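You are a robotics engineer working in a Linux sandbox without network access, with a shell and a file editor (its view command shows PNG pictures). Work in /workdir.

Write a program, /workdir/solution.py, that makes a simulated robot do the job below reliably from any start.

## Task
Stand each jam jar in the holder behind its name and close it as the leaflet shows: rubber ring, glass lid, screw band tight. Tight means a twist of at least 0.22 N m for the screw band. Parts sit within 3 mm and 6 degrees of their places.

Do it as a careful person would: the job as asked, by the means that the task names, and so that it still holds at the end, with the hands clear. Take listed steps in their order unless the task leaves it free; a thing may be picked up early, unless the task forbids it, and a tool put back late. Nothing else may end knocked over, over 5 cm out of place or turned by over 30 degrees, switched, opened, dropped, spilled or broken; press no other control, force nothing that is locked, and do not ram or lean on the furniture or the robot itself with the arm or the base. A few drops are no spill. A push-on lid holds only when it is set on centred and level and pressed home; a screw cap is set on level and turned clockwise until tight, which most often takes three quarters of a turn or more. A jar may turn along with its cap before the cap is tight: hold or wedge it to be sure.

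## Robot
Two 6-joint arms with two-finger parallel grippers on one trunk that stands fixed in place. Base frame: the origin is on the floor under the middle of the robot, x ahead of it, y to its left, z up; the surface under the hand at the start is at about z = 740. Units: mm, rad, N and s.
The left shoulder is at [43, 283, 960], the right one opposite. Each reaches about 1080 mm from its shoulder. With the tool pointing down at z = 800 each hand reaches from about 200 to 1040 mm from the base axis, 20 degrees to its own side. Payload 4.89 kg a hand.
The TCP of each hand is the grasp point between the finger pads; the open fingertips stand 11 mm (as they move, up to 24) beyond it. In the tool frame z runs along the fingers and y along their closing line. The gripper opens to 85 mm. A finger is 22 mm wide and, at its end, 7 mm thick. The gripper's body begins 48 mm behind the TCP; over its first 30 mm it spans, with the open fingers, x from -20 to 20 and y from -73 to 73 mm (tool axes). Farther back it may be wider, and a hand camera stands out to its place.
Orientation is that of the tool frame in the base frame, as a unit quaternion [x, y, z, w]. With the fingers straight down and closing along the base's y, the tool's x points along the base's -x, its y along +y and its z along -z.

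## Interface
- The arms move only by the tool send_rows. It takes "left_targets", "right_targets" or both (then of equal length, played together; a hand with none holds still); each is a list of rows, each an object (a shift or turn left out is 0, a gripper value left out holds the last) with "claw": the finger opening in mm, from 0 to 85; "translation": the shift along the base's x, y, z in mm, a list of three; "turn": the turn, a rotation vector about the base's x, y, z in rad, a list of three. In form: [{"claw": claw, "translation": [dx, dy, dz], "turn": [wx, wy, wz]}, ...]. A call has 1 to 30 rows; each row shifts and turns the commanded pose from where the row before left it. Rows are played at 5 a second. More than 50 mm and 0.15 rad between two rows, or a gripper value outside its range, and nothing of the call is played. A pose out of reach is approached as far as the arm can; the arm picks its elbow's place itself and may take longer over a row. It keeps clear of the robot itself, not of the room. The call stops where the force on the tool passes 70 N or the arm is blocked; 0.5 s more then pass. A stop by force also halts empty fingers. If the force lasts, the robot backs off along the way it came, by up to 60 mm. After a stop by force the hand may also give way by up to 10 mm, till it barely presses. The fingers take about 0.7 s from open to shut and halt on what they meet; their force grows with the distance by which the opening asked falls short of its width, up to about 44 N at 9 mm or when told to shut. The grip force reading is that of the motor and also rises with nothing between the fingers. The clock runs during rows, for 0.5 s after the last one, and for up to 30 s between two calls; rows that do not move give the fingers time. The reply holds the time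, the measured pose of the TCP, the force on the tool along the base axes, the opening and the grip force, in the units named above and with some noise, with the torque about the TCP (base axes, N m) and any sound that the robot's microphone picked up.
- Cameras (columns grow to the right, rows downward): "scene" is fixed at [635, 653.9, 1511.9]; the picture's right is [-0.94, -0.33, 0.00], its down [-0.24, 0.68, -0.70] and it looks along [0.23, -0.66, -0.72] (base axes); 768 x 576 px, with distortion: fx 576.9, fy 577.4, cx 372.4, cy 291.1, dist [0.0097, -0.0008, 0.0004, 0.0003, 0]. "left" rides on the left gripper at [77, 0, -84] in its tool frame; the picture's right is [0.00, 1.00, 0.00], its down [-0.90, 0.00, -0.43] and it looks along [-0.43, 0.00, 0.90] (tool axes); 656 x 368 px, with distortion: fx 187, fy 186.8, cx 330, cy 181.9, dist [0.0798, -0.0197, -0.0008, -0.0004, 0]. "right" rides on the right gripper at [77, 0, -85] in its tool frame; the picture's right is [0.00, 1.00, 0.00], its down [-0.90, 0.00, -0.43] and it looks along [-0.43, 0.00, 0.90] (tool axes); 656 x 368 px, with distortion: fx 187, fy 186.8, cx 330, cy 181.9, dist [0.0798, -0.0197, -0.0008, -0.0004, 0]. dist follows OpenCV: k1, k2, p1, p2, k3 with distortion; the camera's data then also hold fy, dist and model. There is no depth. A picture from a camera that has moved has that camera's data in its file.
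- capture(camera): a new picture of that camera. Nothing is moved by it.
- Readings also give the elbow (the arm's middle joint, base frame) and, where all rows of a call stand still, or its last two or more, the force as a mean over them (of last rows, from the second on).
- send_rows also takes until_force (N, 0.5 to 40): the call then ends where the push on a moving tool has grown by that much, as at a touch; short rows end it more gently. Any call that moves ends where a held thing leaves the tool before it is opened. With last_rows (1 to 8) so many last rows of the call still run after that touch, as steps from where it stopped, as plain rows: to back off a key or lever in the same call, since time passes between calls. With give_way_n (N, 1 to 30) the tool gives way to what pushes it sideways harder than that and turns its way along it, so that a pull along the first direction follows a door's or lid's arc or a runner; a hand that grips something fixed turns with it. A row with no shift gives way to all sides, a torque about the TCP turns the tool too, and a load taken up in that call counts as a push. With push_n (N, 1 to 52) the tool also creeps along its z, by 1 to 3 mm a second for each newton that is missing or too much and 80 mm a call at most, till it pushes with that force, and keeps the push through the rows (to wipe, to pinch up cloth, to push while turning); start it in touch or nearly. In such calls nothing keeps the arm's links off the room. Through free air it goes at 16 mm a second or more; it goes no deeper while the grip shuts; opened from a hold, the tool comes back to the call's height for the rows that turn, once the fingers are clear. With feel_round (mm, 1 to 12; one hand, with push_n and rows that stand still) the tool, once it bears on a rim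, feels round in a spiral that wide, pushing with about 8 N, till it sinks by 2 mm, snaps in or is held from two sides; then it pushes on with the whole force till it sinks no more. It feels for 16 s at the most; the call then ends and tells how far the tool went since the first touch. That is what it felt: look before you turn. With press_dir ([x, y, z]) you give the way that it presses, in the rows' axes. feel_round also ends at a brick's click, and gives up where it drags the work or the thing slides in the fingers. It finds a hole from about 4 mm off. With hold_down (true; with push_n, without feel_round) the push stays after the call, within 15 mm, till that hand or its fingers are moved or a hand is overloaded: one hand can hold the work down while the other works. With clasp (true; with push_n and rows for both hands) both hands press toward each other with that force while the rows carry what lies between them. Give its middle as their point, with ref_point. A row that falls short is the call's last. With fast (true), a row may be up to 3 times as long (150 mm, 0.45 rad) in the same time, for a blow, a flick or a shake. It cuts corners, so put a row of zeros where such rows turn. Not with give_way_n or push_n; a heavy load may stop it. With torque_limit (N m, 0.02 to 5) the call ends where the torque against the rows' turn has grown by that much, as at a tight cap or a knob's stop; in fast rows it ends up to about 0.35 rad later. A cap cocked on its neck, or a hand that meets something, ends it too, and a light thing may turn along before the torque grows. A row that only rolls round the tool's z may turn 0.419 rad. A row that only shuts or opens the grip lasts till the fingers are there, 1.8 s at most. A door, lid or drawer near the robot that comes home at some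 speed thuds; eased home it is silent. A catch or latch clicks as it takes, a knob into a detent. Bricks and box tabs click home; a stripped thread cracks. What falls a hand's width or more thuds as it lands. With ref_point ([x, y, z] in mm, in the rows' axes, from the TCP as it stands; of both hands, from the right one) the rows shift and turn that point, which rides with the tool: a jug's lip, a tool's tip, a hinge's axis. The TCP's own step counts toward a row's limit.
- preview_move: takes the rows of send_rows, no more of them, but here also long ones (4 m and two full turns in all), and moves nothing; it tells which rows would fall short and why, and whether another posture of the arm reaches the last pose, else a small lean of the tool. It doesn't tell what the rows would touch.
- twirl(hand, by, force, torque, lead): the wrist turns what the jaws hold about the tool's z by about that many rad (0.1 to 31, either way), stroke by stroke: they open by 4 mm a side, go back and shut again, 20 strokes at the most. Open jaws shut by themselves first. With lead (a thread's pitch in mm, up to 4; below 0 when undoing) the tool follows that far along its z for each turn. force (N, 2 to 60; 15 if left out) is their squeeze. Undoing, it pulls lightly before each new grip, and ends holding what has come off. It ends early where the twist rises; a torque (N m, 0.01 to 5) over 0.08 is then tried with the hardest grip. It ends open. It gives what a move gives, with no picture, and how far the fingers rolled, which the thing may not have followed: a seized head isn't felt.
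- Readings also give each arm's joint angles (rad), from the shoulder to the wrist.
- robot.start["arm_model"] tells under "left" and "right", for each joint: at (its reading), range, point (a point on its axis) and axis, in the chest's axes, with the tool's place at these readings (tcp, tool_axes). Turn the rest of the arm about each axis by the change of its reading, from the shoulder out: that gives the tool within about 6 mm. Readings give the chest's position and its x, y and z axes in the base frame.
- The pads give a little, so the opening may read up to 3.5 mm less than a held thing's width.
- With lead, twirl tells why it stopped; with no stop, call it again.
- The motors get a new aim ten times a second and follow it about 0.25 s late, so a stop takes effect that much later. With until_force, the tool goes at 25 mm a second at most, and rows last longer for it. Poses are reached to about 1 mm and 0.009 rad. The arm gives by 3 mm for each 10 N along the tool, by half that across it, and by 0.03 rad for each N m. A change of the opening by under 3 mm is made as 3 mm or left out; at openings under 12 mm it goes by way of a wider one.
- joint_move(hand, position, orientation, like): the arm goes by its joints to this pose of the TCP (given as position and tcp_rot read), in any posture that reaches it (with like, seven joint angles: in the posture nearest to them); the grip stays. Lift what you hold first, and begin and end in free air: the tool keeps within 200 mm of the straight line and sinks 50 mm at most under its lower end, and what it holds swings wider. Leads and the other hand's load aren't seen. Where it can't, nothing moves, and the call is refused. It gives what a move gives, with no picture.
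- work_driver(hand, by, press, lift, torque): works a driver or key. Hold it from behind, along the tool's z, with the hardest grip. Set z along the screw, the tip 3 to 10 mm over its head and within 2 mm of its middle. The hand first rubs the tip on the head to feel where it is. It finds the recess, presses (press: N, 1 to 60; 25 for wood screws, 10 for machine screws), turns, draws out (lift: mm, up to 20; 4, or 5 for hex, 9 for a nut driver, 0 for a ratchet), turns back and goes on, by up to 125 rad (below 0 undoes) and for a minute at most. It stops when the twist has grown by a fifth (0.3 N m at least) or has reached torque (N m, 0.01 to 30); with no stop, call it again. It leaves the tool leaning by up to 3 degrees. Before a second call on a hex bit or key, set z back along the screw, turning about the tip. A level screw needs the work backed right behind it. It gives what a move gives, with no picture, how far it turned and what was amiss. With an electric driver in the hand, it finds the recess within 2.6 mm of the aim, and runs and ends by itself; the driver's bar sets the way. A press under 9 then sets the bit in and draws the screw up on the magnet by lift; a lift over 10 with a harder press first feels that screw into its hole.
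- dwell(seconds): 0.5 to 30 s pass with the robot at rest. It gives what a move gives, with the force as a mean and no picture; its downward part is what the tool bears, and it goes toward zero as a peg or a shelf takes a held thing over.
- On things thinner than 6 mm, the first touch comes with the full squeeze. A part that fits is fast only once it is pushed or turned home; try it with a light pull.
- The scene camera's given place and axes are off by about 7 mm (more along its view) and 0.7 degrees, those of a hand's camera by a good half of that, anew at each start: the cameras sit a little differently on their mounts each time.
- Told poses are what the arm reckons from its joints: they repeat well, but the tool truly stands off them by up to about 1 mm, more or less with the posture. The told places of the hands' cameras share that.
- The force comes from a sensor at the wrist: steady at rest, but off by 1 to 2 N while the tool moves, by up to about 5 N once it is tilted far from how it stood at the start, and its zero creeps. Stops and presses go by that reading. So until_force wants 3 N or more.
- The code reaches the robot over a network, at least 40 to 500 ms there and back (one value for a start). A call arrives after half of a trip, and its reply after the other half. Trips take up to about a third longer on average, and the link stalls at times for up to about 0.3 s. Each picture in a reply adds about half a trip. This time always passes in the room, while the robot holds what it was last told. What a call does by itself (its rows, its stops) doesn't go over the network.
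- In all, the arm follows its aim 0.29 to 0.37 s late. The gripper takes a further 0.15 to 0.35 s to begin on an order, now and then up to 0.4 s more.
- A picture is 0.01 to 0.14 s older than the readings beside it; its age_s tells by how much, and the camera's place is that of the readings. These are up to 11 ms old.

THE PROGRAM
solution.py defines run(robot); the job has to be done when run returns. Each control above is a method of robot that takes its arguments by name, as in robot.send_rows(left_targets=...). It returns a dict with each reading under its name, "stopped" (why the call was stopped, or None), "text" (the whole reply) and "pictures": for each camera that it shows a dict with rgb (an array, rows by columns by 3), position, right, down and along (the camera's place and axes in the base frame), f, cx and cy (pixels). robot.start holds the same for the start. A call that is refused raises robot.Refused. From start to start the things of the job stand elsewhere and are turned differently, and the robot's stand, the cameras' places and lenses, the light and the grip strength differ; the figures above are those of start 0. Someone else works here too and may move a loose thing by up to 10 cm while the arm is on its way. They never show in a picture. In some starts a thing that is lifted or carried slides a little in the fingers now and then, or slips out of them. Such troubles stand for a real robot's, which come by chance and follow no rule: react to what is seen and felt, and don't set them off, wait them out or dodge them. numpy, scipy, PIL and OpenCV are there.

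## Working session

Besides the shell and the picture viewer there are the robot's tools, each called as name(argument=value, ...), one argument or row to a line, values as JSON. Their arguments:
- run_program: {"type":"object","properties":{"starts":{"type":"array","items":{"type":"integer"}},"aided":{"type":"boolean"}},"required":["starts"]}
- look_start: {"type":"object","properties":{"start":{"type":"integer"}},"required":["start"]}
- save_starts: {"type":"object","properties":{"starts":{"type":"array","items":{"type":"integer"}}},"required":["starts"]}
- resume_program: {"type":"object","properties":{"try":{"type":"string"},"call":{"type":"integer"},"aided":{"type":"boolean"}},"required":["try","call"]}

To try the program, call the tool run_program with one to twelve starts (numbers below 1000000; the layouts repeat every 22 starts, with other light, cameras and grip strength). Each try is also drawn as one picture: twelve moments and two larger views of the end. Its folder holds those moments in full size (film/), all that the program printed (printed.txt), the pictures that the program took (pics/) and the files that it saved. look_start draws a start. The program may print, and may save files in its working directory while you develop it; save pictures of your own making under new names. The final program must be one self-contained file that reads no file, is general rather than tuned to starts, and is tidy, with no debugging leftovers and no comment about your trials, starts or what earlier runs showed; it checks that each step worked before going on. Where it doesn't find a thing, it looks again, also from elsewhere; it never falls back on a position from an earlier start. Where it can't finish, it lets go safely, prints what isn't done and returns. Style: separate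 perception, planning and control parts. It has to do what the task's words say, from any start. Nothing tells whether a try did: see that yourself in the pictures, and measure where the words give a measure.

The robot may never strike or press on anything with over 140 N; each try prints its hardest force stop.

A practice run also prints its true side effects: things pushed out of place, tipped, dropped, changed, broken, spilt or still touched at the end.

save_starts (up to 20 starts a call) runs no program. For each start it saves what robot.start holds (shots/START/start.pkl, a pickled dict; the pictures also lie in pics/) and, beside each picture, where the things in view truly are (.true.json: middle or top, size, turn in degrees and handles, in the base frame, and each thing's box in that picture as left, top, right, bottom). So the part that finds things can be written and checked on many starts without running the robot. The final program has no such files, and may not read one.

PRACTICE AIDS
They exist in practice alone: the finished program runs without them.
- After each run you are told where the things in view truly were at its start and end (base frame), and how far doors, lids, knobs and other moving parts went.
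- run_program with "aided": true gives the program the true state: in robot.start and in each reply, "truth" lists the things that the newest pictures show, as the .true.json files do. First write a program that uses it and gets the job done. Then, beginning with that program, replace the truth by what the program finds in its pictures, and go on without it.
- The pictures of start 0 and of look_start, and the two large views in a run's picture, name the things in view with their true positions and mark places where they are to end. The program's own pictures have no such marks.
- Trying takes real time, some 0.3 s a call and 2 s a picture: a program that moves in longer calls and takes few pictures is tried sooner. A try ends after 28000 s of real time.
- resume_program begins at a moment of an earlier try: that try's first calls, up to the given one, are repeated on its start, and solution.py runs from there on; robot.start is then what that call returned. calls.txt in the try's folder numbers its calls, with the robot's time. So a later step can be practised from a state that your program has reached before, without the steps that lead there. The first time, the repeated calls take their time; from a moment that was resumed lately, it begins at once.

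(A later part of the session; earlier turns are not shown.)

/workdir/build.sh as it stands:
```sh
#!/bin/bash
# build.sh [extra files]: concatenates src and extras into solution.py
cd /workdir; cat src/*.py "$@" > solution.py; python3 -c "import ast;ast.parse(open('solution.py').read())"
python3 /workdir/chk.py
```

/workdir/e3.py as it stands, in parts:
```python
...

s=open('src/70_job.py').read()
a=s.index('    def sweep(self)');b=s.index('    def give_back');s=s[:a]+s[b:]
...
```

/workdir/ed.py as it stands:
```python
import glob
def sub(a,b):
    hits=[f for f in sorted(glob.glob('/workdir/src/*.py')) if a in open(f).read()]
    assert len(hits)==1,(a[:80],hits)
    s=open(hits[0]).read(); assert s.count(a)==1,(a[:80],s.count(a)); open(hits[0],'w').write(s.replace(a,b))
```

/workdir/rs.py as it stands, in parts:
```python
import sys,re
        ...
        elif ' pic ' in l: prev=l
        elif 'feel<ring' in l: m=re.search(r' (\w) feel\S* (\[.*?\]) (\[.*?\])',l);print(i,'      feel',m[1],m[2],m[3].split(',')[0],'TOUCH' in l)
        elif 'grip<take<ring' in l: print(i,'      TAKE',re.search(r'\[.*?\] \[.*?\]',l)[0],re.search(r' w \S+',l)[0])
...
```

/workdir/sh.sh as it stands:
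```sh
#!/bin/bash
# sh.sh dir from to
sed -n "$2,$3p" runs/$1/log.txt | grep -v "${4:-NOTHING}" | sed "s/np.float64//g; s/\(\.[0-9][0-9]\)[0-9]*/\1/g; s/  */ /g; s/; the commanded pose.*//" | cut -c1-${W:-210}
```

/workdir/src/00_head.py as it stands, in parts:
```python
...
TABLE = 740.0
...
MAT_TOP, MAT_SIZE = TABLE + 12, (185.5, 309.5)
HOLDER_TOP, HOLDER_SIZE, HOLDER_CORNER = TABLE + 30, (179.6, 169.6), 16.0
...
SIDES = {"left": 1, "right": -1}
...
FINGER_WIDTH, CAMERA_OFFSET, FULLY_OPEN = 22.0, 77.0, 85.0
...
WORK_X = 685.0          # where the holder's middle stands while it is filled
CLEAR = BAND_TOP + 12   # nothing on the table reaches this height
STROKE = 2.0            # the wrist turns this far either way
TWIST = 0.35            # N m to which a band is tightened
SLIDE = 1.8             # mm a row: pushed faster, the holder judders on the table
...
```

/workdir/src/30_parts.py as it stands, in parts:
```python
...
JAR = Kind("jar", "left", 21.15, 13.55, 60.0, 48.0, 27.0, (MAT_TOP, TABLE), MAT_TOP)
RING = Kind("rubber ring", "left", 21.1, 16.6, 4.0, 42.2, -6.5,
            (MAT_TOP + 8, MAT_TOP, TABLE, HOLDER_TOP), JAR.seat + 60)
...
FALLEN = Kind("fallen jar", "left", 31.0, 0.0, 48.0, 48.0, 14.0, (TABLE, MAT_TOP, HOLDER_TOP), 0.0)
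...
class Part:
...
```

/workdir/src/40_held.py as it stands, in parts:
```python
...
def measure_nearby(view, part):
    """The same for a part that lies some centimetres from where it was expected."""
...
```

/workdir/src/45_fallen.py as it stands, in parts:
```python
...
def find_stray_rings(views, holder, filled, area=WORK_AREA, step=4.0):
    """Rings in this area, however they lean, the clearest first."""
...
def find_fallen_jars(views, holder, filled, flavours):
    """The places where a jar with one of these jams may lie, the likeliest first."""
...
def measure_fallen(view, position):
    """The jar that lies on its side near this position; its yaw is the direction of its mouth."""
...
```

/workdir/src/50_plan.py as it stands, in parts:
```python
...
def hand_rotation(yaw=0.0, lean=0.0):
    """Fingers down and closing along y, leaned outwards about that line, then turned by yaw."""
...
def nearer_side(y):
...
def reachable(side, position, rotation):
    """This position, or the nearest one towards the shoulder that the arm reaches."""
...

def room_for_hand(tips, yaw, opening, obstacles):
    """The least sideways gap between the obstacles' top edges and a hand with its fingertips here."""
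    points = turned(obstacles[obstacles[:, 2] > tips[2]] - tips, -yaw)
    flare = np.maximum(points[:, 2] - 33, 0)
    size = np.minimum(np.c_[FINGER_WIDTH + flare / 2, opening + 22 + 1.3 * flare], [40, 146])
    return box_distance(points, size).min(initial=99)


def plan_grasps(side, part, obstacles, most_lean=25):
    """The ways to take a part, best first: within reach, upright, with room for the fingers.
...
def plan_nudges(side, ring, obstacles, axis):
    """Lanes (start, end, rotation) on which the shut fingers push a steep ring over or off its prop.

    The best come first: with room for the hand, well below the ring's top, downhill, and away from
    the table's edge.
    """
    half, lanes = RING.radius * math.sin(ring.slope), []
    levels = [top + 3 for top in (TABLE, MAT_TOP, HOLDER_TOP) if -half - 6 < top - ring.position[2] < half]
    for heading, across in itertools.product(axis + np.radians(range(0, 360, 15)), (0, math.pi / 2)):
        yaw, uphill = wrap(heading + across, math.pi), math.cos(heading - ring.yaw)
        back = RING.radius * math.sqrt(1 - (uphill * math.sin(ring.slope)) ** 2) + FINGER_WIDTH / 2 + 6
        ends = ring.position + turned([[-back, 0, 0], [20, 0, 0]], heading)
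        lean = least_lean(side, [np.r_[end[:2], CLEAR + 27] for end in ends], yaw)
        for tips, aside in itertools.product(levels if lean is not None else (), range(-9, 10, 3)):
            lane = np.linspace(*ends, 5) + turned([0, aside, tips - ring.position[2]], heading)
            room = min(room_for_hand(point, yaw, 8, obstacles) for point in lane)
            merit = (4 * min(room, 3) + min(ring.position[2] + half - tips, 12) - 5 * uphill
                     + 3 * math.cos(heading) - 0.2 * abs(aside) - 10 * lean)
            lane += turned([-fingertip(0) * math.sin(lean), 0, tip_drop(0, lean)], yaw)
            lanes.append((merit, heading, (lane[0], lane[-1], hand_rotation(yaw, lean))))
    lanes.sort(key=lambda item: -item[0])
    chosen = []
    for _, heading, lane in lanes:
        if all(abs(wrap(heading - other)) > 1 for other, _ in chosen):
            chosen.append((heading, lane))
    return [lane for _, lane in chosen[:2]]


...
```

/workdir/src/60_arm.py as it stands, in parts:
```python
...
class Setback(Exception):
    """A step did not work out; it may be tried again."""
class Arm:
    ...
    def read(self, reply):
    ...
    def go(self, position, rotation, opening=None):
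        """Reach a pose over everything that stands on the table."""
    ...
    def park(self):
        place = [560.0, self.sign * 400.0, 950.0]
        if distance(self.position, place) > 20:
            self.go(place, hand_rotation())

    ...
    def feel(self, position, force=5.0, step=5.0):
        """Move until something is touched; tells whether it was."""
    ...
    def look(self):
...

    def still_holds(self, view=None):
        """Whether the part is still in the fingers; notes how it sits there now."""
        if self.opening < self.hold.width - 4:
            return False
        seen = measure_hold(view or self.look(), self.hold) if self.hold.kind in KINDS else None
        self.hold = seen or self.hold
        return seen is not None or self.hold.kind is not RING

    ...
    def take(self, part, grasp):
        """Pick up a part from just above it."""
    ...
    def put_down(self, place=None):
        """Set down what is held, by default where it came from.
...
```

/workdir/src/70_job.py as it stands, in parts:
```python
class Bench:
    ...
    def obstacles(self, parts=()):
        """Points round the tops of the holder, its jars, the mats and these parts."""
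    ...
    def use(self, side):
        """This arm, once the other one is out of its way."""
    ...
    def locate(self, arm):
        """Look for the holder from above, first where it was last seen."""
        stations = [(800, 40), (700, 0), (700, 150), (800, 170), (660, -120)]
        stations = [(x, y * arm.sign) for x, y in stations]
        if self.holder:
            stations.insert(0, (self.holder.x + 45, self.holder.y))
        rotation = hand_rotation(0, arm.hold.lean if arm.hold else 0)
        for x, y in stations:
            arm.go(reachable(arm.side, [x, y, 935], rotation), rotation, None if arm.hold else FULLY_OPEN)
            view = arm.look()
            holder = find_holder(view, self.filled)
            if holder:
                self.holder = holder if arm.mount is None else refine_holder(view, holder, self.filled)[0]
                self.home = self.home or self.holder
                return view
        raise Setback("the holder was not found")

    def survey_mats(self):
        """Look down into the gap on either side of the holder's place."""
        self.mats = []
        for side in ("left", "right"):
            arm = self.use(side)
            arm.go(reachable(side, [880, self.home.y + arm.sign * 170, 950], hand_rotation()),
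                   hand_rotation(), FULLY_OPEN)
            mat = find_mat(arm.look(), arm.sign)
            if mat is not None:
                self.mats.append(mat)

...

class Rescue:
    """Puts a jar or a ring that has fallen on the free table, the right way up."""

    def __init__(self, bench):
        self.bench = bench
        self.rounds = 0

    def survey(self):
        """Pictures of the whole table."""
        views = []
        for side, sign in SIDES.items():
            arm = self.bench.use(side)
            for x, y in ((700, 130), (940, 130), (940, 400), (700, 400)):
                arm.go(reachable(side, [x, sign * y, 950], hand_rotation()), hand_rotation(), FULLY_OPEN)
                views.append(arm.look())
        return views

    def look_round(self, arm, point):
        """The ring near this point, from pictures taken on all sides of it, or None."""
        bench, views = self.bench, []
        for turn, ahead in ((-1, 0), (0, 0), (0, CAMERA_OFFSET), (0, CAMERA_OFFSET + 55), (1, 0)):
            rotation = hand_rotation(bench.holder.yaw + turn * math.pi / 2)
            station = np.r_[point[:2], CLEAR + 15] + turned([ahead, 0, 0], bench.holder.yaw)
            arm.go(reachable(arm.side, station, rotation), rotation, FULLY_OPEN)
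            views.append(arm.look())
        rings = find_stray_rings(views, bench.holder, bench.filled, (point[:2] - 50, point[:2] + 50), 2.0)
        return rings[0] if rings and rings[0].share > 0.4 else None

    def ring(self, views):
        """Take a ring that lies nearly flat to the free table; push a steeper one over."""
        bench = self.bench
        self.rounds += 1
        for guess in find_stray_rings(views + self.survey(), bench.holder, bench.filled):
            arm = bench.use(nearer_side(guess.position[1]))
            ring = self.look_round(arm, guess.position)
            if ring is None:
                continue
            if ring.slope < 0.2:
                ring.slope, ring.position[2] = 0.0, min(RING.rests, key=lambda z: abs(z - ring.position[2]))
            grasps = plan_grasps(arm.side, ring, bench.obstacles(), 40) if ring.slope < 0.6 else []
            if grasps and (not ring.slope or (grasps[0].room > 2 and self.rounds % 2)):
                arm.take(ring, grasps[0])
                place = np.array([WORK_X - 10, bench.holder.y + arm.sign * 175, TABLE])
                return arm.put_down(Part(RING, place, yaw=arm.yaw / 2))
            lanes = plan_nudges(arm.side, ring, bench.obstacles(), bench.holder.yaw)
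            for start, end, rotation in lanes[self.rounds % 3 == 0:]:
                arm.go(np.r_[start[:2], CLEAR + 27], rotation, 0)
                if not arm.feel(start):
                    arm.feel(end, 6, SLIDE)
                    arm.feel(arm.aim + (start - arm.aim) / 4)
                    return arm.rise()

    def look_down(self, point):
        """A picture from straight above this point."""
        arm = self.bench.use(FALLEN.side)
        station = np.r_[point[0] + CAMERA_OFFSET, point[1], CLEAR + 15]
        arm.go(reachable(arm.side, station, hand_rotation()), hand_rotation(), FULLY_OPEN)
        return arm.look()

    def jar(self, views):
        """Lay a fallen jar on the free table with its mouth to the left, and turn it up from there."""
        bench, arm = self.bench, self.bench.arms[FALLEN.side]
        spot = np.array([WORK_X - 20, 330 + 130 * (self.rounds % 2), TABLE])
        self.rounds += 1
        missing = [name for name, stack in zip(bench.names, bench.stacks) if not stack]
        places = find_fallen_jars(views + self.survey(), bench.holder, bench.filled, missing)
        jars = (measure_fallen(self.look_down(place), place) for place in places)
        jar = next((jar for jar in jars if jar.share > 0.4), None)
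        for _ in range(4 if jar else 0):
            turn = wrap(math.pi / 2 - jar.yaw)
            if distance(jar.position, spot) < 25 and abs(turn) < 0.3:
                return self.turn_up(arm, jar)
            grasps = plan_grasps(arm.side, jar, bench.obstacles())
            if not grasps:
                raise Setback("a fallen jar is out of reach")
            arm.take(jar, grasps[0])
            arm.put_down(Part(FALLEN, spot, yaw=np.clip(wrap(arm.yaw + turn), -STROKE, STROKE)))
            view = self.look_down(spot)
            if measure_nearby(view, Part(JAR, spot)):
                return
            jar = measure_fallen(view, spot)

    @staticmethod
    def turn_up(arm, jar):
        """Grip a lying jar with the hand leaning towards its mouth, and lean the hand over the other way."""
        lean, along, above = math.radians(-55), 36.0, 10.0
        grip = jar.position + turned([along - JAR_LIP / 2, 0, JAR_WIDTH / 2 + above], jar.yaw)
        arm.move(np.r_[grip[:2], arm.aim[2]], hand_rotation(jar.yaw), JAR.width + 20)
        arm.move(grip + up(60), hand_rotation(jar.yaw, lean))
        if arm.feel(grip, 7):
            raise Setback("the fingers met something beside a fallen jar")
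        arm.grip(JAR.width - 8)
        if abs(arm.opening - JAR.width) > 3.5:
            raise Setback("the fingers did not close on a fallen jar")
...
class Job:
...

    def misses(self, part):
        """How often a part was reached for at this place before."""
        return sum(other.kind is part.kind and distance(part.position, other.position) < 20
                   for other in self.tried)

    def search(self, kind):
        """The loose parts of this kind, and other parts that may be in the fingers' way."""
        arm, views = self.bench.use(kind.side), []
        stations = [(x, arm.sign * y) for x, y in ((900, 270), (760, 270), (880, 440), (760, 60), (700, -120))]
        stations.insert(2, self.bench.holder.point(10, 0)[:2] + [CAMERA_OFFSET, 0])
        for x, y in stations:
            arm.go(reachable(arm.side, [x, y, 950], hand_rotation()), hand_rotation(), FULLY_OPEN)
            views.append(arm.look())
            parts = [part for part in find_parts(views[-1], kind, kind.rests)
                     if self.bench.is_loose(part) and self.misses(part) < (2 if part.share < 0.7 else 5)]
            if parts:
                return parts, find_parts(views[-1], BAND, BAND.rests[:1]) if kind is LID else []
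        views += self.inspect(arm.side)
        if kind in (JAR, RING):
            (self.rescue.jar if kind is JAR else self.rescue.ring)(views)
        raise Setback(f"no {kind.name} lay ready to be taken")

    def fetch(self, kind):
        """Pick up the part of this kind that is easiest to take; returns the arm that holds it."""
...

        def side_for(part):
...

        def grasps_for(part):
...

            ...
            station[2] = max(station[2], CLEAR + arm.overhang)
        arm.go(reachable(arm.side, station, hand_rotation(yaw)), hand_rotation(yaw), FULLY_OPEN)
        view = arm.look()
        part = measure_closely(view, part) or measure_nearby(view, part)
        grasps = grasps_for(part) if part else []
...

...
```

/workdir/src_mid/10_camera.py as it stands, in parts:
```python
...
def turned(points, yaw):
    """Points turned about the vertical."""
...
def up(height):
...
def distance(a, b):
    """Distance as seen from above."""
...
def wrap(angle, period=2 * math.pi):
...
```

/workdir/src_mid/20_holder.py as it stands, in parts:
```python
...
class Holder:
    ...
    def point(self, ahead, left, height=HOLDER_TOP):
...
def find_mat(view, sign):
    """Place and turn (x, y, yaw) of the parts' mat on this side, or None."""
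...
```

```bash
cd /workdir; sed -i "s/elif 'feel<ring' in l: m=/elif 'feel<ring' in l and (acts:=acts+[1]) and (len(acts)%4 in (1,3) or 'TOUCH' in l): m=/; s/a\[:4 if/a[:2 if/" rs.py; python3 rs.py 036_start127 036_start128 | cut -c1-150
```

```text
== 036_start127
261 @@ drop at [632.85 -94.53 846.39] 
296 @@ drop at [702.85 -91.73 845.78] 
338 @@ drop at [709.84 -78.86 846.69] 
372 @@ drop at [675.86 -39.25 844.89] 
431   T [([670, -41, 788], 51, -86), ([699, -91, 788], 54, -89), ([636, -93, 788], 52, -79)] 
431      [670 -40 786] 0.75 y275 s45  | [634 -92 786] 0.67 y17 s60 
442      [670 -40 786] 0.84 y277 s52 
444       feel r [631.1, -35.6, 796.1] [-89.4 False
445       feel r [670.7, -35.6, 796.3] [-89.4 True
446       feel r [661.3, -35.3, 796.2] [-89.4 False
497   T [([698, -35, 772], 0, -74), ([699, -91, 788], 54, -89), ([637, -94, 788], 52, -79)] 
497      [698 -36 770] 0.74 y0 s0  | [638 -92 790] 0.65 y17 s60 
508      [698 -34 772] 0.89 y309 s7 
515       TAKE [714.6, -35.8, 794.3] [83.5, 0, 0.2]  w 8.0
624   T [([700, -91, 788], 52, -86), ([637, -95, 787], 53, -78)] 
624      [638 -96 786] 0.70 y17 s60  | [710 -76 810] 0.42 y0 s0 
635      [638 -96 788] 0.83 y26 s60 
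638       feel r [620.3, -90.9, 796.9] [45.9 False
640       feel r [627, -97.6, 796.1] [45.9 False
691   T [([700, -91, 788], 52, -86), ([603, -63, 761], 72, -91)] 
691      [710 -76 810] 0.43 y0 s0  | [594 -60 770] 0.32 y34 s60 
702      [712 -76 808] 0.57 y309 s7 
705 !! Setback: the fingers met something above a rubber ring 
756   T [([700, -91, 788], 55, -78), ([603, -63, 761], 72, -91)] 
756      [710 -76 810] 0.45 y0 s0  | [594 -60 766] 0.33 y34 s60 
767      [710 -76 810] 0.57 y0 s0 
770 !! Setback: the fingers met something above a rubber ring 
821   T [([701, -90, 788], 53, -81), ([603, -63, 761], 72, -91)] 
821      [710 -76 810] 0.44 y0 s0  | [594 -60 766] 0.31 y34 s60 
832      [712 -76 808] 0.58 y309 s7 
839 !! Setback: the fingers met something beside a rubber ring 
890   T [([721, -65, 790], 74, -92), ([702, -79, 789], 58, -80), ([603, -63, 761], 72, -91)] 
890      [702 -80 790] 0.37 y206 s60  | [594 -60 766] 0.32 y34 s60 
901      [702 -78 786] 0.67 y197 s60 
904       feel r [708.5, -80.9, 797.1] [0.9 True
956   T [([728, -51, 790], 72, -109), ([703, -45, 785], 42, -98), ([603, -63, 761], 72, -91)] 
956      [702 -44 786] 0.61 y169 s45  | [730 -60 790] 0.33 y135 s75 
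967      [702 -46 786] 0.78 y180 s45 
969       feel r [669.9, -36.5, 796.4] [-89 False
970       feel r [682.3, -37.1, 797.5] [-89 True
971       feel r [679.4, -36.9, 797.6] [-89 False
1022   T [([727, -51, 790], 90, -127), ([705, -41, 772], 0, -108), ([603, -64, 761], 72, -91)] 
1022      [706 -40 774] 0.64 y0 s0  | [690 -12 782] 0.33 y169 s45 
1033      [704 -40 772] 0.78 y206 s7 
1040       TAKE [705.3, -23.7, 794.4] [-4.2, -0.2, -0.2]  w 7.7
1139   T [([727, -51, 790], 90, -127), ([603, -64, 761], 72, -91)] 
1139      [594 -60 766] 0.32 y34 s60  | [726 -52 790] 0.31 y317 s90 
1150      [602 -62 762] 0.65 y0 s75 
1153       feel r [594.1, -47, 768] [0.8 False
1155       feel r [593.9, -55.8, 768] [0.8 False
1206   T [([727, -51, 790], 90, -127), ([599, -8, 759], 64, -96)] 
1206      [602 -20 790] 0.48 y346 s90  | [598 -8 758] 0.48 y346 s90 
1217      [598 -8 760] 0.78 y0 s68 
1220       feel r [592.6, 6.7, 767.6] [0.8 False
1222       feel r [592.5, -1, 767.6] [0.8 False
1273   T [([727, -51, 790], 90, -127), ([593, 46, 757], 52, -98)] 
1273      [594 44 758] 0.67 y0 s45  | [598 28 790] 0.52 y331 s90 
1285      [594 46 758] 0.90 y0 s52 
1288       feel l [591, 60.4, 767.9] [0.9 False
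1290       feel l [591, 52.4, 767.8] [0.9 False
1377   T [([729, -55, 790], 76, -127)] 
1377      [730 -56 790] 0.56 y315 s75  | [710 4 786] 0.29 y0 s60 
1388      [730 -56 792] 0.63 y322 s75 
1390       feel r [703.6, -84.3, 818.8] [-29.3 True
1393       feel r [756.4, -29.2, 797.2] [-59.2 False
1394       feel r [750.9, -32.4, 797.8] [-59.2 True
1395       feel r [753.3, -31.9, 796.9] [-59.2 False
1446   T [([703, -60, 786], 133, -80)] 
1446      [702 -60 786] 0.64 y191 s45  | [710 0 786] 0.28 y0 s60 
1457      [704 -60 786] 0.77 y185 s52 
1460       feel r [706.5, -61.3, 797.5] [1 True
1461       feel r [707.2, -61.7, 797.6] [1 True
1512   T [([705, -44, 772], 180, -63)] 
1512      [706 -44 770] 0.68 y0 s0  | [690 -12 782] 0.32 y169 s45 
1523      [706 -42 772] 0.81 y309 s7 
1528       TAKE [721.9, -39.6, 794.3] [-81.4, 0, 0]  w 7.7
1597 @@ end [2, 2, 2, 2] [([667, -77, 814], 0), ([747, 8, 814], 180), ([666, 6, 814], 0), ([749, -75, 814], 0)] 
== 036_start128
247 @@ drop at [664.82 10.31 845.41] 
292 @@ drop at [687.02 -88.49 846.04] 
340 @@ drop at [611.28 2.4 846.4 ] 
384 @@ drop at [666.95 -13.08 846.83] 
527   T [([674, -2, 785], 140, 95), ([668, -2, 788], 40, -152)] 
527      [670 -4 790] 0.70 y296 s45  | [690 24 782] 0.42 y169 s45 
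538      [668 -4 788] 0.85 y307 s45 
540       feel r [630.8, -6, 796.3] [-85.8 False
542       feel r [688, -2.8, 796.9] [-85.8 False
568 !! Setback: a rubber ring slipped out of the fingers 
596 !! Setback: a rubber ring slipped out of the fingers 
694   T [] 
694      [710 36 786] 0.34 y0 s60  | [722 68 786] 0.23 y326 s60 
706      [708 38 786] 0.43 y176 s75 
708       feel l [702.6, 75.8, 796.3] [4 False
710       feel l [705.9, 16.5, 796.9] [4 False
761      [710 36 786] 0.34 y0 s60  | [722 68 786] 0.23 y326 s60 
773      [708 34 786] 0.45 y184 s75 
775       feel l [708, -4.1, 797.3] [4 False
777       feel l [704.1, 54.8, 796.6] [4 False
828      [710 36 786] 0.35 y0 s60  | [690 64 786] 0.25 y206 s60 
840      [708 38 786] 0.43 y176 s75 
842       feel l [702.7, 76.1, 796.8] [4.1 False
844       feel l [705.5, 16.4, 797.3] [4.1 False
895      [710 36 786] 0.34 y0 s60  | [722 68 786] 0.23 y326 s60 
907      [708 38 786] 0.44 y176 s75 
909       feel l [702.4, 76.1, 796.7] [3.9 False
911       feel l [706.1, 17, 797] [3.9 False
962      [710 36 786] 0.33 y0 s60  | [722 68 786] 0.22 y326 s60 
974      [708 38 786] 0.45 y176 s75 
976       feel l [707, 0.4, 796.5] [3.7 False
978       feel l [703.5, 56.4, 796.8] [3.8 False
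1029      [710 36 786] 0.33 y0 s60  | [722 68 786] 0.23 y326 s60 
1041      [708 38 786] 0.45 y176 s75 
1043       feel l [702.5, 75.8, 797.1] [4.1 False
1045       feel l [706.1, 16.3, 797.2] [4.1 False
1096      [710 36 786] 0.33 y0 s60  | [690 64 786] 0.23 y206 s60 
1108      [708 38 786] 0.45 y176 s75 
1110       feel l [702.5, 75.7, 796.8] [3.9 False
1112       feel l [705.9, 16.5, 796.7] [3.8 False
1163      [710 36 786] 0.34 y0 s60  | [690 64 786] 0.25 y206 s60 
1175      [708 38 786] 0.44 y176 s75 
1177       feel l [707.3, -1, 796.6] [3.9 False
1179       feel l [704, 58.8, 796.3] [3.9 False
1230      [710 36 786] 0.33 y0 s60  | [690 64 786] 0.23 y206 s60 
1242      [708 38 786] 0.43 y176 s75 
1244       feel l [702.3, 76.2, 797] [3.9 False
1246       feel l [705.8, 16.9, 797] [3.8 False
1297      [710 36 786] 0.34 y0 s60  | [686 68 786] 0.24 y223 s60 
1309      [708 38 786] 0.42 y176 s75 
1311       feel l [702.4, 75.8, 797.3] [3.9 False
1313       feel l [705.6, 16.3, 796.8] [3.9 False
1335 @@ end [2, 2, 2, 1] [([752, -38, 814], 180), ([667, 39, 814], 0), ([752, -38, 818], 0), ([672, -44, 814], 180)] 
```

```bash
cd /workdir; python3 rs.py 036_start131 036_start129 | cut -c1-130 | grep -v "  |"
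```

```text
== 036_start131
18 !! Setback: the fingers missed the holder's pockets 
256 @@ drop at [687.09 -62.54 847.02] 
306 @@ drop at [619.59 -38.14 846.54] 
343 @@ drop at [572.21 -44.72 846.61] 
394 @@ drop at [709.66 -4.21 846.6 ] 
548   T [([684, -58, 788], 53, -103), ([716, -7, 787], 53, -98)] 
559      [716 -6 786] 0.79 y326 s60 
561       feel r [706.2, -40.6, 815.6] [-3.1 True
565       feel r [706, -23.1, 796.5] [-3.1 False
567       feel r [706, -11.5, 796] [-3.1 False
618   T [([681, -55, 789], 61, -119), ([717, -43, 790], 90, -98)] 
629      [682 -56 788] 0.69 y120 s68 
632       feel r [698.8, -56.6, 796.3] [-62.9 False
634       feel r [691.9, -60.5, 796.5] [-62.9 False
685   T [([702, -21, 787], 48, -61), ([718, -32, 790], 90, -90)] 
696      [702 -20 786] 0.81 y166 s52 
699       feel r [705.9, -10.2, 796.9] [-2.7 True
791   T [([720, -31, 790], 90, -94)] 
802      [722 -32 788] 0.53 y0 s90 
804       feel r [714.7, 7, 796.8] [-2.6 False
805       feel r [713.6, -6.1, 797.2] [-2.6 True
806       feel r [714.5, -3.3, 796.1] [-2.7 False
857   T [([719, -41, 790], 90, -92)] 
868      [724 -40 786] 0.37 y191 s75 
880      [710 44 786] 0.43 y0 s75 
883       feel l [708.7, 29.5, 796.7] [-3.2 False
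885       feel l [708.9, 37.5, 796.6] [-3.2 False
946      [728 -40 786] 0.31 y31 s75 
958      [712 60 786] 0.41 y345 s75 
961       feel l [707.8, 44.6, 796.3] [-3.1 False
963       feel l [708.7, 54.6, 796.5] [-3.1 False
1024      [724 -40 788] 0.40 y191 s75 
1036      [710 48 786] 0.42 y345 s75 
1039       feel l [710.8, 60.9, 796.6] [-3 False
1041       feel l [710.4, 52.3, 796.7] [-3 False
1102      [724 -40 786] 0.35 y191 s75 
1114      [710 46 786] 0.47 y345 s75 
1117       feel l [711.3, 59.1, 797] [-2.9 False
1119       feel l [710.5, 50.2, 795.9] [-2.9 False
1180      [724 -40 786] 0.43 y191 s75 
1183       feel r [717.8, -61.3, 796.5] [12.2 True
1235   T [([704, -18, 786], 135, -130)] 
1246      [704 -18 786] 0.87 y180 s45 
1248       feel r [705, -55.7, 796.4] [-2.7 False
1249       feel r [706.4, -17.8, 796.9] [-2.7 True
1250       feel r [706.5, -28.1, 796] [-2.7 False
1310 @@ end [2, 2, 2, 2] [([746, -31, 814], 0), ([666, -27, 814], 0), ([750, 51, 814], 180), ([670, 55, 814], 180)] 
== 036_start129
76 !! Setback: the fingers met something beside a jar 
264 @@ drop at [598.26 -113.41 840.73] 
305 @@ drop at [703.85 -171.59 846.8 ] 
347 @@ drop at [621.95 -124.2 845.84] 
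379 @@ drop at [709.99 -42.73 846.3 ] 
529   T [([709, -44, 783], 33, -91), ([570, -112, 742], 180, -93)] 
540      [710 -44 784] 0.72 y24 s37 
542       feel r [710.5, -6.5, 796.8] [-4.5 False
543       feel r [709.1, -28.7, 798.5] [-4.6 True
544       feel r [709.2, -25.4, 798.3] [-4.5 True
561 !! Setback: a rubber ring cannot be taken where it was seen 
575 !! Setback: a rubber ring cannot be taken where it was seen 
623   T [([708, -48, 772], 0, -97), ([570, -112, 742], 180, -93)] 
634      [708 -48 772] 0.68 y0 s15 
637       feel r [724.4, -58.3, 798.2] [85.5 True
689   T [([701, -50, 772], 0, -108), ([570, -112, 742], 180, -93)] 
700      [702 -50 772] 0.81 y0 s7 
708       TAKE [702.2, -66, 795.2] [0.1, -0.1, -0]  w 7.6
812   T [([570, -112, 742], 180, -93)] 
823      [570 -112 744] 0.89 y257 s7 
830       TAKE [570, -128.5, 764.9] [2.1, -0.1, -0]  w 8.0
903 @@ end [2, 2, 2, 2] [([668, -11, 814], 0), ([743, -101, 814], 0), ([663, -94, 814], 0), ([749, -17, 814], 180)] 
```

```bash
cd /workdir; n=$(grep -n "^!!" runs/034_start102/log.txt | head -1 | cut -d: -f1); W=190 ./sh.sh 034_start102 $((n-16)) $((n+1)); cat t48.py | head -30
```

```text
#386 pic right look<choose<fetch
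 = measure_closely glass lid [ 820.71 -177.75 752. ] sh 0.99 yaw 0 slope 0 | true-est [ 0.29 -0.25 0. ] tilt 0 yaw -80.0 glass
#387 t616.8 r move<fetch<add [820.4, -177.8, 797.7] [-0.1, 0.2, -0.2] F [0.1, -0.6, -0.1] Mz 0.01 w 56.4 0.0 
#388 t617.9 r move<settle<fetch [820.7, -177.7, 789.7] [0.5, -0.3, -0.0] F [-0.8, -0.5, 0.8] Mz 0.01 w 56.4 0.2 
#389 t619.1 r move<settle<fetch [820.6, -177.8, 789.6] [-0.1, 0.5, 0.2] F [-0.8, -0.7, 0.7] Mz 0.01 w 56.4 0.2 
#390 t620.2 r move<settle<fetch [820.7, -177.7, 789.9] [-0.1, -0.3, 0.0] F [-0.1, -1.0, 0.5] Mz 0.02 w 56.4 0.1 
#391 t622.0 r feel<fetch<add [821.3, -177.2, 776.1] [-0.1, -0.2, 0.0] F [0.2, -0.3, -0.2] Mz 0.01 w 56.4 0.0 
#392 t624.1 r grip<fetch<add [821.3, -177.2, 776.2] [-0.1, -0.2, 0.0] F [-0.1, 0.1, 0.2] Mz 0.01 w 41.6 29.7 
#393 t625.7 r move<fetch<add [821.0, -177.2, 799.7] [-0.1, -0.2, 0.0] F [0.1, -0.3, -0.4] Mz 0.0 w 41.6 29.4 
#394 pic right look<still_holds<check_hold
 = measure_hold glass lid off [ -1.11 -0.15 -23.41] d [-0.51 -0.15 0.79] lean 0.0 dl 0.0 | true-est [ 1.11 0.35 -0.29] tilt 0 yaw -80.0 glass
#395 t627.7 r move<rise<go [821.2, -177.4, 862.1] [-0.1, -0.3, 0.0] F [-0.8, -0.3, -1.2] Mz 0.02 w 41.6 29.2 
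#396 t629.9 r move<go<look_into [823.0, -50.6, 862.1] [-3.0, 0.1, 0.2] F [0.3, -0.5, -1.5] Mz 0.01 w 41.6 29.0 
#397 pic right look<look_into<lay_lid
 = measure_hold glass lid off [ -1.11 -0.12 -23.69] d [ 0. 0.03 -0.28] lean 0.0 dl 0.0 | true-est [ 1.11 0.67 -0.41] tilt 0 yaw -83.0 glass
 = read_pocket ['jar'] [746.05 -47.08] | true-est [0.95 0.08 0. ] tilt 0 yaw -92.0 apric
!! Setback: the pocket for apricot now holds jar.
#398 pic right look<still_holds<put_back
import pickle,glob,sys,re,numpy as np
# things that turned up at a new resting place without the hand
for d in sorted(sum((glob.glob('runs/'+p) for p in sys.argv[1:]),[])):
    known={};out=[];H=None;first={}
    T={}
    for l in open(d+'/log.txt'):
        m=re.match(r'#(\d+) t([\d.]+)',l)
        if m: T[int(m[1])]=float(m[2])
    for n in sorted(int(re.findall(r'p(\d+)\.pkl',f)[0]) for f in glob.glob(f'{d}/p*.pkl')):
        r=pickle.load(open(f'{d}/p{n}.pkl','rb'));t0=T.get(n-1,0)
        for t in r.get('truth') or []:
            c=np.array(t['centre']);nm=t['name']
            if 'holder' in nm:
                if H is not None and np.linalg.norm(c-H)>12 and not any(b in('draw','give_back') for b in r['by']): out.append(f"t{t0:.0f} holder {(c-H)[:2]}")
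                H=c;continue
            k=[x for x in('jam jar','rubber ring','glass lid','screw band') if x in nm and 'board' not in nm]
            if not k or c[2]>{'jam jar':786,'rubber ring':765,'glass lid':762,'screw band':766}[k[0]]: continue
            if k[0]=='jam jar' and H is not None and np.linalg.norm((c-H)[:2])<75: continue
            K=known.setdefault(nm,[]);lim=1 if k[0]=='jam jar' else 4
            dist=min([np.linalg.norm(c-q) for q in K],default=99)
            if dist>8:
                if len(K)>=lim: out.append(f"t{t0:.0f} {nm[:10]} {c.astype(int).tolist()} d{dist:.0f}")
                K.append(c)
    print(d[5:],'; '.join(out[:5]))
```

```bash
cd /workdir; python3 t48.py '025_*' '027_*' '029_*' '031_*' '034_*' 2>&1 | cut -c1-170; for d in runs/034_start10[0-3]; do grep -m1 "lay_ring" $d/log.txt | cut -c1-30; grep "t.* . move.*lay_lid" $d/log.txt | head -1| cut -c1-30;  grep "t.* . move.*start_band" $d/log.txt | head -1| cut -c1-30; done
```

```text
025_start0 t179 gooseberry [932, 368, 783] d53; t623 rubber rin [826, -49, 742] d206
025_start13 
025_start2 t222 gooseberry [917, 371, 783] d14; t265 gooseberry [904, 428, 783] d58
027_start10 
027_start11 t96 strawberry [887, 264, 783] d30
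027_start12 
027_start14 t914 glass lid [820, -186, 753] d8; t965 screw band [915, -254, 762] d11; t965 screw band [930, -333, 762] d11; t1770 screw band [922, -327, 762] d9
027_start15 
027_start18 
027_start20 t202 plum jam j [939, 453, 783] d41; t620 gooseberry [916, 396, 783] d11; t692 plum jam j [930, 457, 783] d10; t762 apricot ja [894, 236, 783] d11; t988 goose
027_start3 
027_start4 t95 plum jam j [915, 388, 783] d30
027_start6 
027_start7 
027_start9 
Traceback (most recent call last):
  File "/workdir/t48.py", line 6, in <module>
    for l in open(d+'/log.txt'):
             ~~~~^^^^^^^^^^^^^^
FileNotFoundError: [Errno 2] No such file or directory: 'runs/029_start1/log.txt'
#185 pic left look<look_into<l
#457 t1008.5 r move<hover<lay_
#555 t1170.0 r move<hover<star
#169 pic left look<look_into<l
#289 t488.4 r move<hover<lay_l
#390 t640.2 r move<hover<start
#209 pic left look<look_into<l
#344 t555.0 r move<hover<lay_l
#1312 t4195.1 r move<hover<sta
#200 pic left look<look_into<l
#321 t519.5 r move<hover<lay_l
#419 t666.0 r move<hover<start
```

```bash
cd /workdir; python3 t48.py '031_*' '034_*' 2>&1 | cut -c1-150; grep -l "now holds" runs/0{25,27,31,34}_*/log.txt | while read f; do n=$(grep -n -m1 "now holds" $f | cut -d: -f1); echo $f $(head -$n $f | grep -o "^#[0-9]* t[0-9.]* . [a-z_<]*" | tail -1) $(sed -n ${n}p $f); done
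```

```text
031_start11 
031_start12 
031_start14 
031_start15 t148 plum jam j [913, 384, 783] d30; t396 rubber rin [828, -11, 742] d172; t461 rubber rin [793, -63, 760] d65; t1480 rubber rin [869, -67
031_start16 
031_start18 
031_start19 t167 plum jam j [947, 204, 783] d99
031_start20 
031_start21 
031_start3 
031_start6 t230 strawberry [904, 317, 783] d74
031_start9 
034_start100 
034_start101 
034_start102 t608 rubber rin [1020, -131, 761] d333
034_start103 
034_start104 
034_start105 
034_start106 t121 gooseberry [893, 293, 783] d30
034_start107 
034_start108 
034_start109 t201 plum jam j [913, 292, 781] d152; t592 rubber rin [673, 223, 742] d193; t689 plum jam j [918, 282, 776] d12; t708 rubber rin [676, 18
034_start110 
034_start111 
runs/031_start15/log.txt #277 t460.6 l move<go<look_into !! Setback: the pocket for apricot now holds jar.
runs/034_start100/log.txt #298 t517.9 r move<go<look_into !! Setback: the pocket for gooseberry now holds jar.
runs/034_start102/log.txt #396 t629.9 r move<go<look_into !! Setback: the pocket for apricot now holds jar.
```

```bash
cd /workdir; python3 - <<'E'
from ed import sub
s=open('src/70_job.py').read()
a=s.index('class Rescue');b=s.index('    @staticmethod\n    def turn_up')
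s=s[:a]+'''class Rescue:
    """Finds a jar or a ring that has fallen, and sets it on the free table the right way up."""

    def __init__(self, bench):
        self.bench = bench
        self.tried = []

    def survey(self):
        """Pictures of the whole table."""
        return [self.bench.use(side).look_from([x, sign * y, HIGH]) for side, sign in SIDES.items()
                for x, y in ((700, 130), (940, 130), (940, 400), (700, 400))]

    def look_round(self, point):
        """The rings near this point, from pictures taken on all sides of it."""
        arm, holder = self.bench.use(nearer_side(point[1])), self.bench.holder
        views = [arm.look_from(np.r_[point[:2], CLEAR + 15] + turned([ahead, 0, 0], holder.yaw),
                               holder.yaw + quarter * math.pi / 2)
                 for quarter, ahead in ((-1, 0), (0, 0), (0, CAMERA_OFFSET), (0, CAMERA_OFFSET + 55), (1, 0))]
        return find_stray_rings(views, holder, self.bench.filled, (point[:2] - 50, point[:2] + 50), 2.0)

    def find_ring(self, views):
        """The stray ring that shows most clearly and was tried least."""
        def merit(ring):
            return ring.share - 0.1 * misses(ring, self.tried)

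        rings = []
        for guess in find_stray_rings(views + self.survey(), self.bench.holder, self.bench.filled):
            rings += [ring for ring in self.look_round(guess.position)[:1] if ring.share > 0.3]
            if rings and merit(rings[-1]) > 0.55:
                break
        if not rings:
            raise Setback("no rubber ring was found")
        return max(rings, key=merit)

    def ring(self, views):
        """Take a ring that lies nearly flat to the free table; push a steeper one over."""
        bench, ring = self.bench, self.find_ring(views)
        arm, earlier = bench.use(nearer_side(ring.position[1])), misses(ring, self.tried)
        self.tried.append(ring)
        rest = min(RING.rests, key=lambda height: abs(height - ring.position[2]))
        flat = ring.slope < 0.3 and abs(rest - ring.position[2]) < 4
        if flat:
            ring.slope, ring.position[2] = 0.0, rest
        grasps = plan_grasps(arm.side, ring, bench.obstacles(), 40) if ring.slope < 0.6 else []
        if grasps and earlier % 3 < 2 and (flat or (grasps[0].room > 2 and earlier % 3 == 0)):
            arm.take(ring, grasps[0])
            place = np.array([WORK_X - 10, bench.holder.y + arm.sign * 175, TABLE])
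            arm.put_down(Part(RING, place, yaw=arm.yaw / 2))
            return
        for start, end, rotation in plan_nudges(arm.side, ring, bench.obstacles(), bench.holder.yaw)[earlier % 2:]:
            arm.go(np.r_[start[:2], CLEAR + 27], rotation, 0)
            if not arm.feel(start):
                arm.feel(end, 6, SLIDE)
                arm.feel(arm.aim + (start - arm.aim) / 4)
                return

    def jar(self, views):
        """Lay a fallen jar on the free table with its mouth to the left, and turn it up from there."""
        def look_down(point):
            return bench.use(arm.side).look_from([point[0] + CAMERA_OFFSET, point[1], CLEAR + 15])

        bench, arm = self.bench, self.bench.arms[FALLEN.side]
        missing = [name for name, stack in zip(bench.names, bench.stacks) if not stack]
        places = find_fallen_jars(views + self.survey(), bench.holder, bench.filled, missing)
        jars = (measure_fallen(look_down(place), place) for place in places)
        jar = next((jar for jar in jars if jar.share > 0.4), None)
        if jar is None:
            raise Setback("no jar was found")
        spot = np.array([WORK_X - 20, 330 + 130 * (len(self.tried) % 2), TABLE])
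        self.tried.append(jar)
        for _ in range(4):
            turn = wrap(math.pi / 2 - jar.yaw)
            if distance(jar.position, spot) < 25 and abs(turn) < 0.3:
                self.turn_up(arm, jar)
                return
            grasps = plan_grasps(arm.side, jar, bench.obstacles())
            if not grasps:
                raise Setback("a fallen jar is out of reach")
            arm.take(jar, grasps[0])
            arm.put_down(Part(FALLEN, spot, yaw=np.clip(wrap(arm.yaw + turn), -STROKE, STROKE)))
            view = look_down(spot)
            if measure_nearby(view, Part(JAR, spot)):
                return
            jar = measure_fallen(view, spot)

'''+s[b:]
a=s.index('    def misses(self, part)');b=s.index('    def search(self, kind)')
s=s[:a]+s[b:]
s=s.replace('self.misses(part)','misses(part, self.tried)')
s=s.replace('''            arm.go(reachable(arm.side, [x, y, 950], hand_rotation()), hand_rotation(), FULLY_OPEN)
            views.append(arm.look())
''','''            views.append(arm.look_from([x, y, HIGH]))
''')
s=s.replace('''        arm.go(reachable(arm.side, station, hand_rotation(yaw)), hand_rotation(yaw), FULLY_OPEN)
        view = arm.look()
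''','''        view = arm.look_from(station, yaw)
''')
s=s.replace('''        for side in ("left", "right"):
            arm = self.use(side)
            arm.go(reachable(side, [880, self.home.y + arm.sign * 170, 950], hand_rotation()),
                   hand_rotation(), FULLY_OPEN)
            mat = find_mat(arm.look(), arm.sign)
''','''        for side, sign in SIDES.items():
            mat = find_mat(self.use(side).look_from([880, self.home.y + sign * 170, HIGH]), sign)
''')
s=s.replace('''        rotation = hand_rotation(0, arm.hold.lean if arm.hold else 0)
        for x, y in stations:
            arm.go(reachable(arm.side, [x, y, 935], rotation), rotation, None if arm.hold else FULLY_OPEN)
            view = arm.look()
''','''        for x, y in stations:
            view = arm.look_from([x, y, HIGH - 15])
''')
open('src/70_job.py','w').write(s)
sub('''    def still_holds(self, view=None):''','''    def look_from(self, position, yaw=0.0):
        """A picture from as near this place as the arm reaches, with empty fingers out of the view."""
        rotation = hand_rotation(yaw, self.hold.lean if self.hold else 0)
        self.go(reachable(self.side, position, rotation), rotation, None if self.hold else FULLY_OPEN)
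        return self.look()

    def still_holds(self, view=None):''')
sub('''STROKE = 2.0 ''','''HIGH = TABLE + 210      # from here a hand's camera overlooks a mat
STROKE = 2.0 ''')
sub('self.sign * 400.0, 950.0]','self.sign * 400.0, HIGH]')
sub('''def room_for_hand(''','''def misses(part, tried):
    """How often such a part was reached for at this place before."""
    return sum(other.kind is part.kind and distance(part.position, other.position) < 20 for other in tried)


def room_for_hand(''')
sub('''    levels = [top + 3 for top in (TABLE, MAT_TOP, HOLDER_TOP) if -half - 6 < top - ring.position[2] < half]
''','''    tops = [top for top in (TABLE, MAT_TOP, HOLDER_TOP) if -half - 6 < top - ring.position[2] < half]
    levels = np.array(tops or [HOLDER_TOP]) + 3
''')
E
./build.sh; awk 'length>110{print FILENAME":"FNR": "length}' src/*.py | wc -l; sed -n '/^class Job/,$p' src/70_job.py | head -75
```

```text
arity self.bench.tight.add(index) 1727
arity inspected.add(level) 1782
attr part.sum 279
14
class Job:
    """The steps of the leaflet."""

    def __init__(self, robot):
        self.arms = {side: Arm(robot, side) for side in SIDES}
        self.bench = Bench(self.arms)
        self.rescue = Rescue(self.bench)
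        self.tried = []         # the parts that were reached for

    # ---- taking parts

    def search(self, kind):
        """The loose parts of this kind, and other parts that may be in the fingers' way."""
        arm, views = self.bench.use(kind.side), []
        stations = [(x, arm.sign * y) for x, y in ((900, 270), (760, 270), (880, 440), (760, 60), (700, -120))]
        stations.insert(2, self.bench.holder.point(10, 0)[:2] + [CAMERA_OFFSET, 0])
        for x, y in stations:
            views.append(arm.look_from([x, y, HIGH]))
            parts = [part for part in find_parts(views[-1], kind, kind.rests)
                     if self.bench.is_loose(part) and misses(part, self.tried) < (2 if part.share < 0.7 else 5)]
            if parts:
                return parts, find_parts(views[-1], BAND, BAND.rests[:1]) if kind is LID else []
        views += self.inspect(arm.side)
        if kind in (JAR, RING):
            (self.rescue.jar if kind is JAR else self.rescue.ring)(views)
        raise Setback(f"no {kind.name} lay ready to be taken")

    def fetch(self, kind):
        """Pick up the part of this kind that is easiest to take; returns the arm that holds it."""
        parts, others = self.search(kind)

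        def side_for(part):
            return nearer_side(part.position[1] + 100 * SIDES[kind.side])

        def grasps_for(part):
            around = [other for other in parts + others if distance(other.position, part.position) > 20]
            return plan_grasps(arm.side if arm else side_for(part), part, self.bench.obstacles(around))

        arm = None
        part = max(parts, key=lambda part: max([grasp.merit for grasp in grasps_for(part)], default=-99)
                   + 20 * part.share - 8 * misses(part, self.tried))
        arm, earlier = self.bench.use(side_for(part)), misses(part, self.tried)
        self.tried.append(part)
        yaw = (0.0, 0.8, -0.8)[earlier % 3]
        station = part.position + turned([CAMERA_OFFSET * part.on_holder, 0, kind.height + 53], yaw)
        if any(distance(station, jar.position) < 130 for jar in self.bench.jars):
            station[2] = max(station[2], CLEAR + arm.overhang)
        view = arm.look_from(station, yaw)
        part = measure_closely(view, part) or measure_nearby(view, part)
        grasps = grasps_for(part) if part else []
        if not grasps:
            raise Setback(f"a {kind.name} cannot be taken where it was seen")
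        arm.take(part, grasps[earlier % len(grasps)])
        arm.check_hold()
        return arm

    # ---- setting parts in their places

    def look_into(self, arm, index, turn=0.0):
        """A picture from straight above a pocket and the middle of its jar, wherever the holder now is."""
        bench, stack = self.bench, self.bench.stacks[index]
        for aside in (0, 0, 20, -20):
            rotation = hand_rotation(bench.holder.yaw + turn, arm.hold.lean if arm.hold else 0)
            station = (bench.holder.pocket(index, CLEAR + arm.overhang)
                       + turned([CAMERA_OFFSET, aside, 0], yaw_of(rotation)))
            arm.go(reachable(arm.side, station, rotation), rotation)
            view, middle = arm.look(), bench.holder.pocket(index)[:2]
            if arm.hold:
                arm.check_hold(view)
            if not stack:
                holder, share = refine_holder(view, bench.holder, bench.filled)
                if share > 0.5 and distance(holder.pocket(index), middle) < 4:
                    bench.holder = holder
                    return view, holder.pocket(index)[:2]
            elif seen := read_pocket(view, middle, stack, bench.names[index]):
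```

```bash
cd /workdir; python3 - <<'E'
from ed import sub
sub('''        def grasps_for(part):
            around = [other for other in parts + others if distance(other.position, part.position) > 20]
            return plan_grasps(arm.side if arm else side_for(part), part, self.bench.obstacles(around))

        arm = None
        part = max(parts, key=lambda part: max([grasp.merit for grasp in grasps_for(part)], default=-99)
                   + 20 * part.share - 8 * misses(part, self.tried))
''','''        def grasps_for(side, part):
            around = [other for other in parts + others if distance(other.position, part.position) > 20]
            return plan_grasps(side, part, self.bench.obstacles(around))

        def merit(part):
            ease = max([grasp.merit for grasp in grasps_for(side_for(part), part)], default=-99)
            return ease + 20 * part.share - 8 * misses(part, self.tried)

        part = max(parts, key=merit)
''')
sub('grasps = grasps_for(part) if part else []','grasps = grasps_for(arm.side, part) if part else []')
E
awk 'length>110{print FILENAME":"FNR": "$0}' src/*.py
```

```text
src/40_held.py:88:     jam, label = (view.colours(turned(grid((-JAR_WIDTH / 2,), np.arange(-13.0, 13.5), heights), yaw) + position)
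src/40_held.py:130:     rim, lip = (view.colours(Outline.circle(radius, height).points + [*middle, 0]) + 4 for radius in (19, 14.5))
src/40_held.py:145:     top = max((measure_seated(view, kind, middle) for kind in kinds), key=lambda part: part.share, default=None)
src/50_plan.py:101:         width, ways = kind.width, [(0, 2 * kind.radius + 20)] if kind is FALLEN else [(0, kind.width + 14), (0, kind.width + 8)]
src/50_plan.py:180:             end = np.array([home.x - short, home.y + step, holder.yaw + np.clip(home.yaw - holder.yaw, -0.5, 0.5)])
src/60_arm.py:194:         self.move(np.r_[over[:2], max(self.aim[2] - 15 * (not part.on_holder), over[2])], rotation, grasp.opening)
src/60_arm.py:198:         if self.feel(grasp.position, 7) and self.position[2] > grasp.position[2] + (8 if kind is FALLEN else 2):
src/60_arm.py:208:         self.hold, self.taken[kind] = Hold(kind, offset, grasp.lean, grasp.width), replace(part, yaw=grasp.yaw)
src/70_job.py:100:                 self.holder = Holder(*(arm.position - grasp)[:2] + [self.holder.x, self.holder.y], self.holder.yaw)
src/70_job.py:199:         for start, end, rotation in plan_nudges(arm.side, ring, bench.obstacles(), bench.holder.yaw)[earlier % 2:]:
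src/70_job.py:267:         stations = [(x, arm.sign * y) for x, y in ((900, 270), (760, 270), (880, 440), (760, 60), (700, -120))]
src/70_job.py:272:                      if self.bench.is_loose(part) and misses(part, self.tried) < (2 if part.share < 0.7 else 5)]
src/70_job.py:516:         if self.attempt(bench.draw) and all(self.attempt(bench.calibrate, side) for side in ("right", "left")):
src/70_job.py:528:         print("Not done: " + "; ".join(undone) if undone else "All four jars stand closed behind their names.")
```

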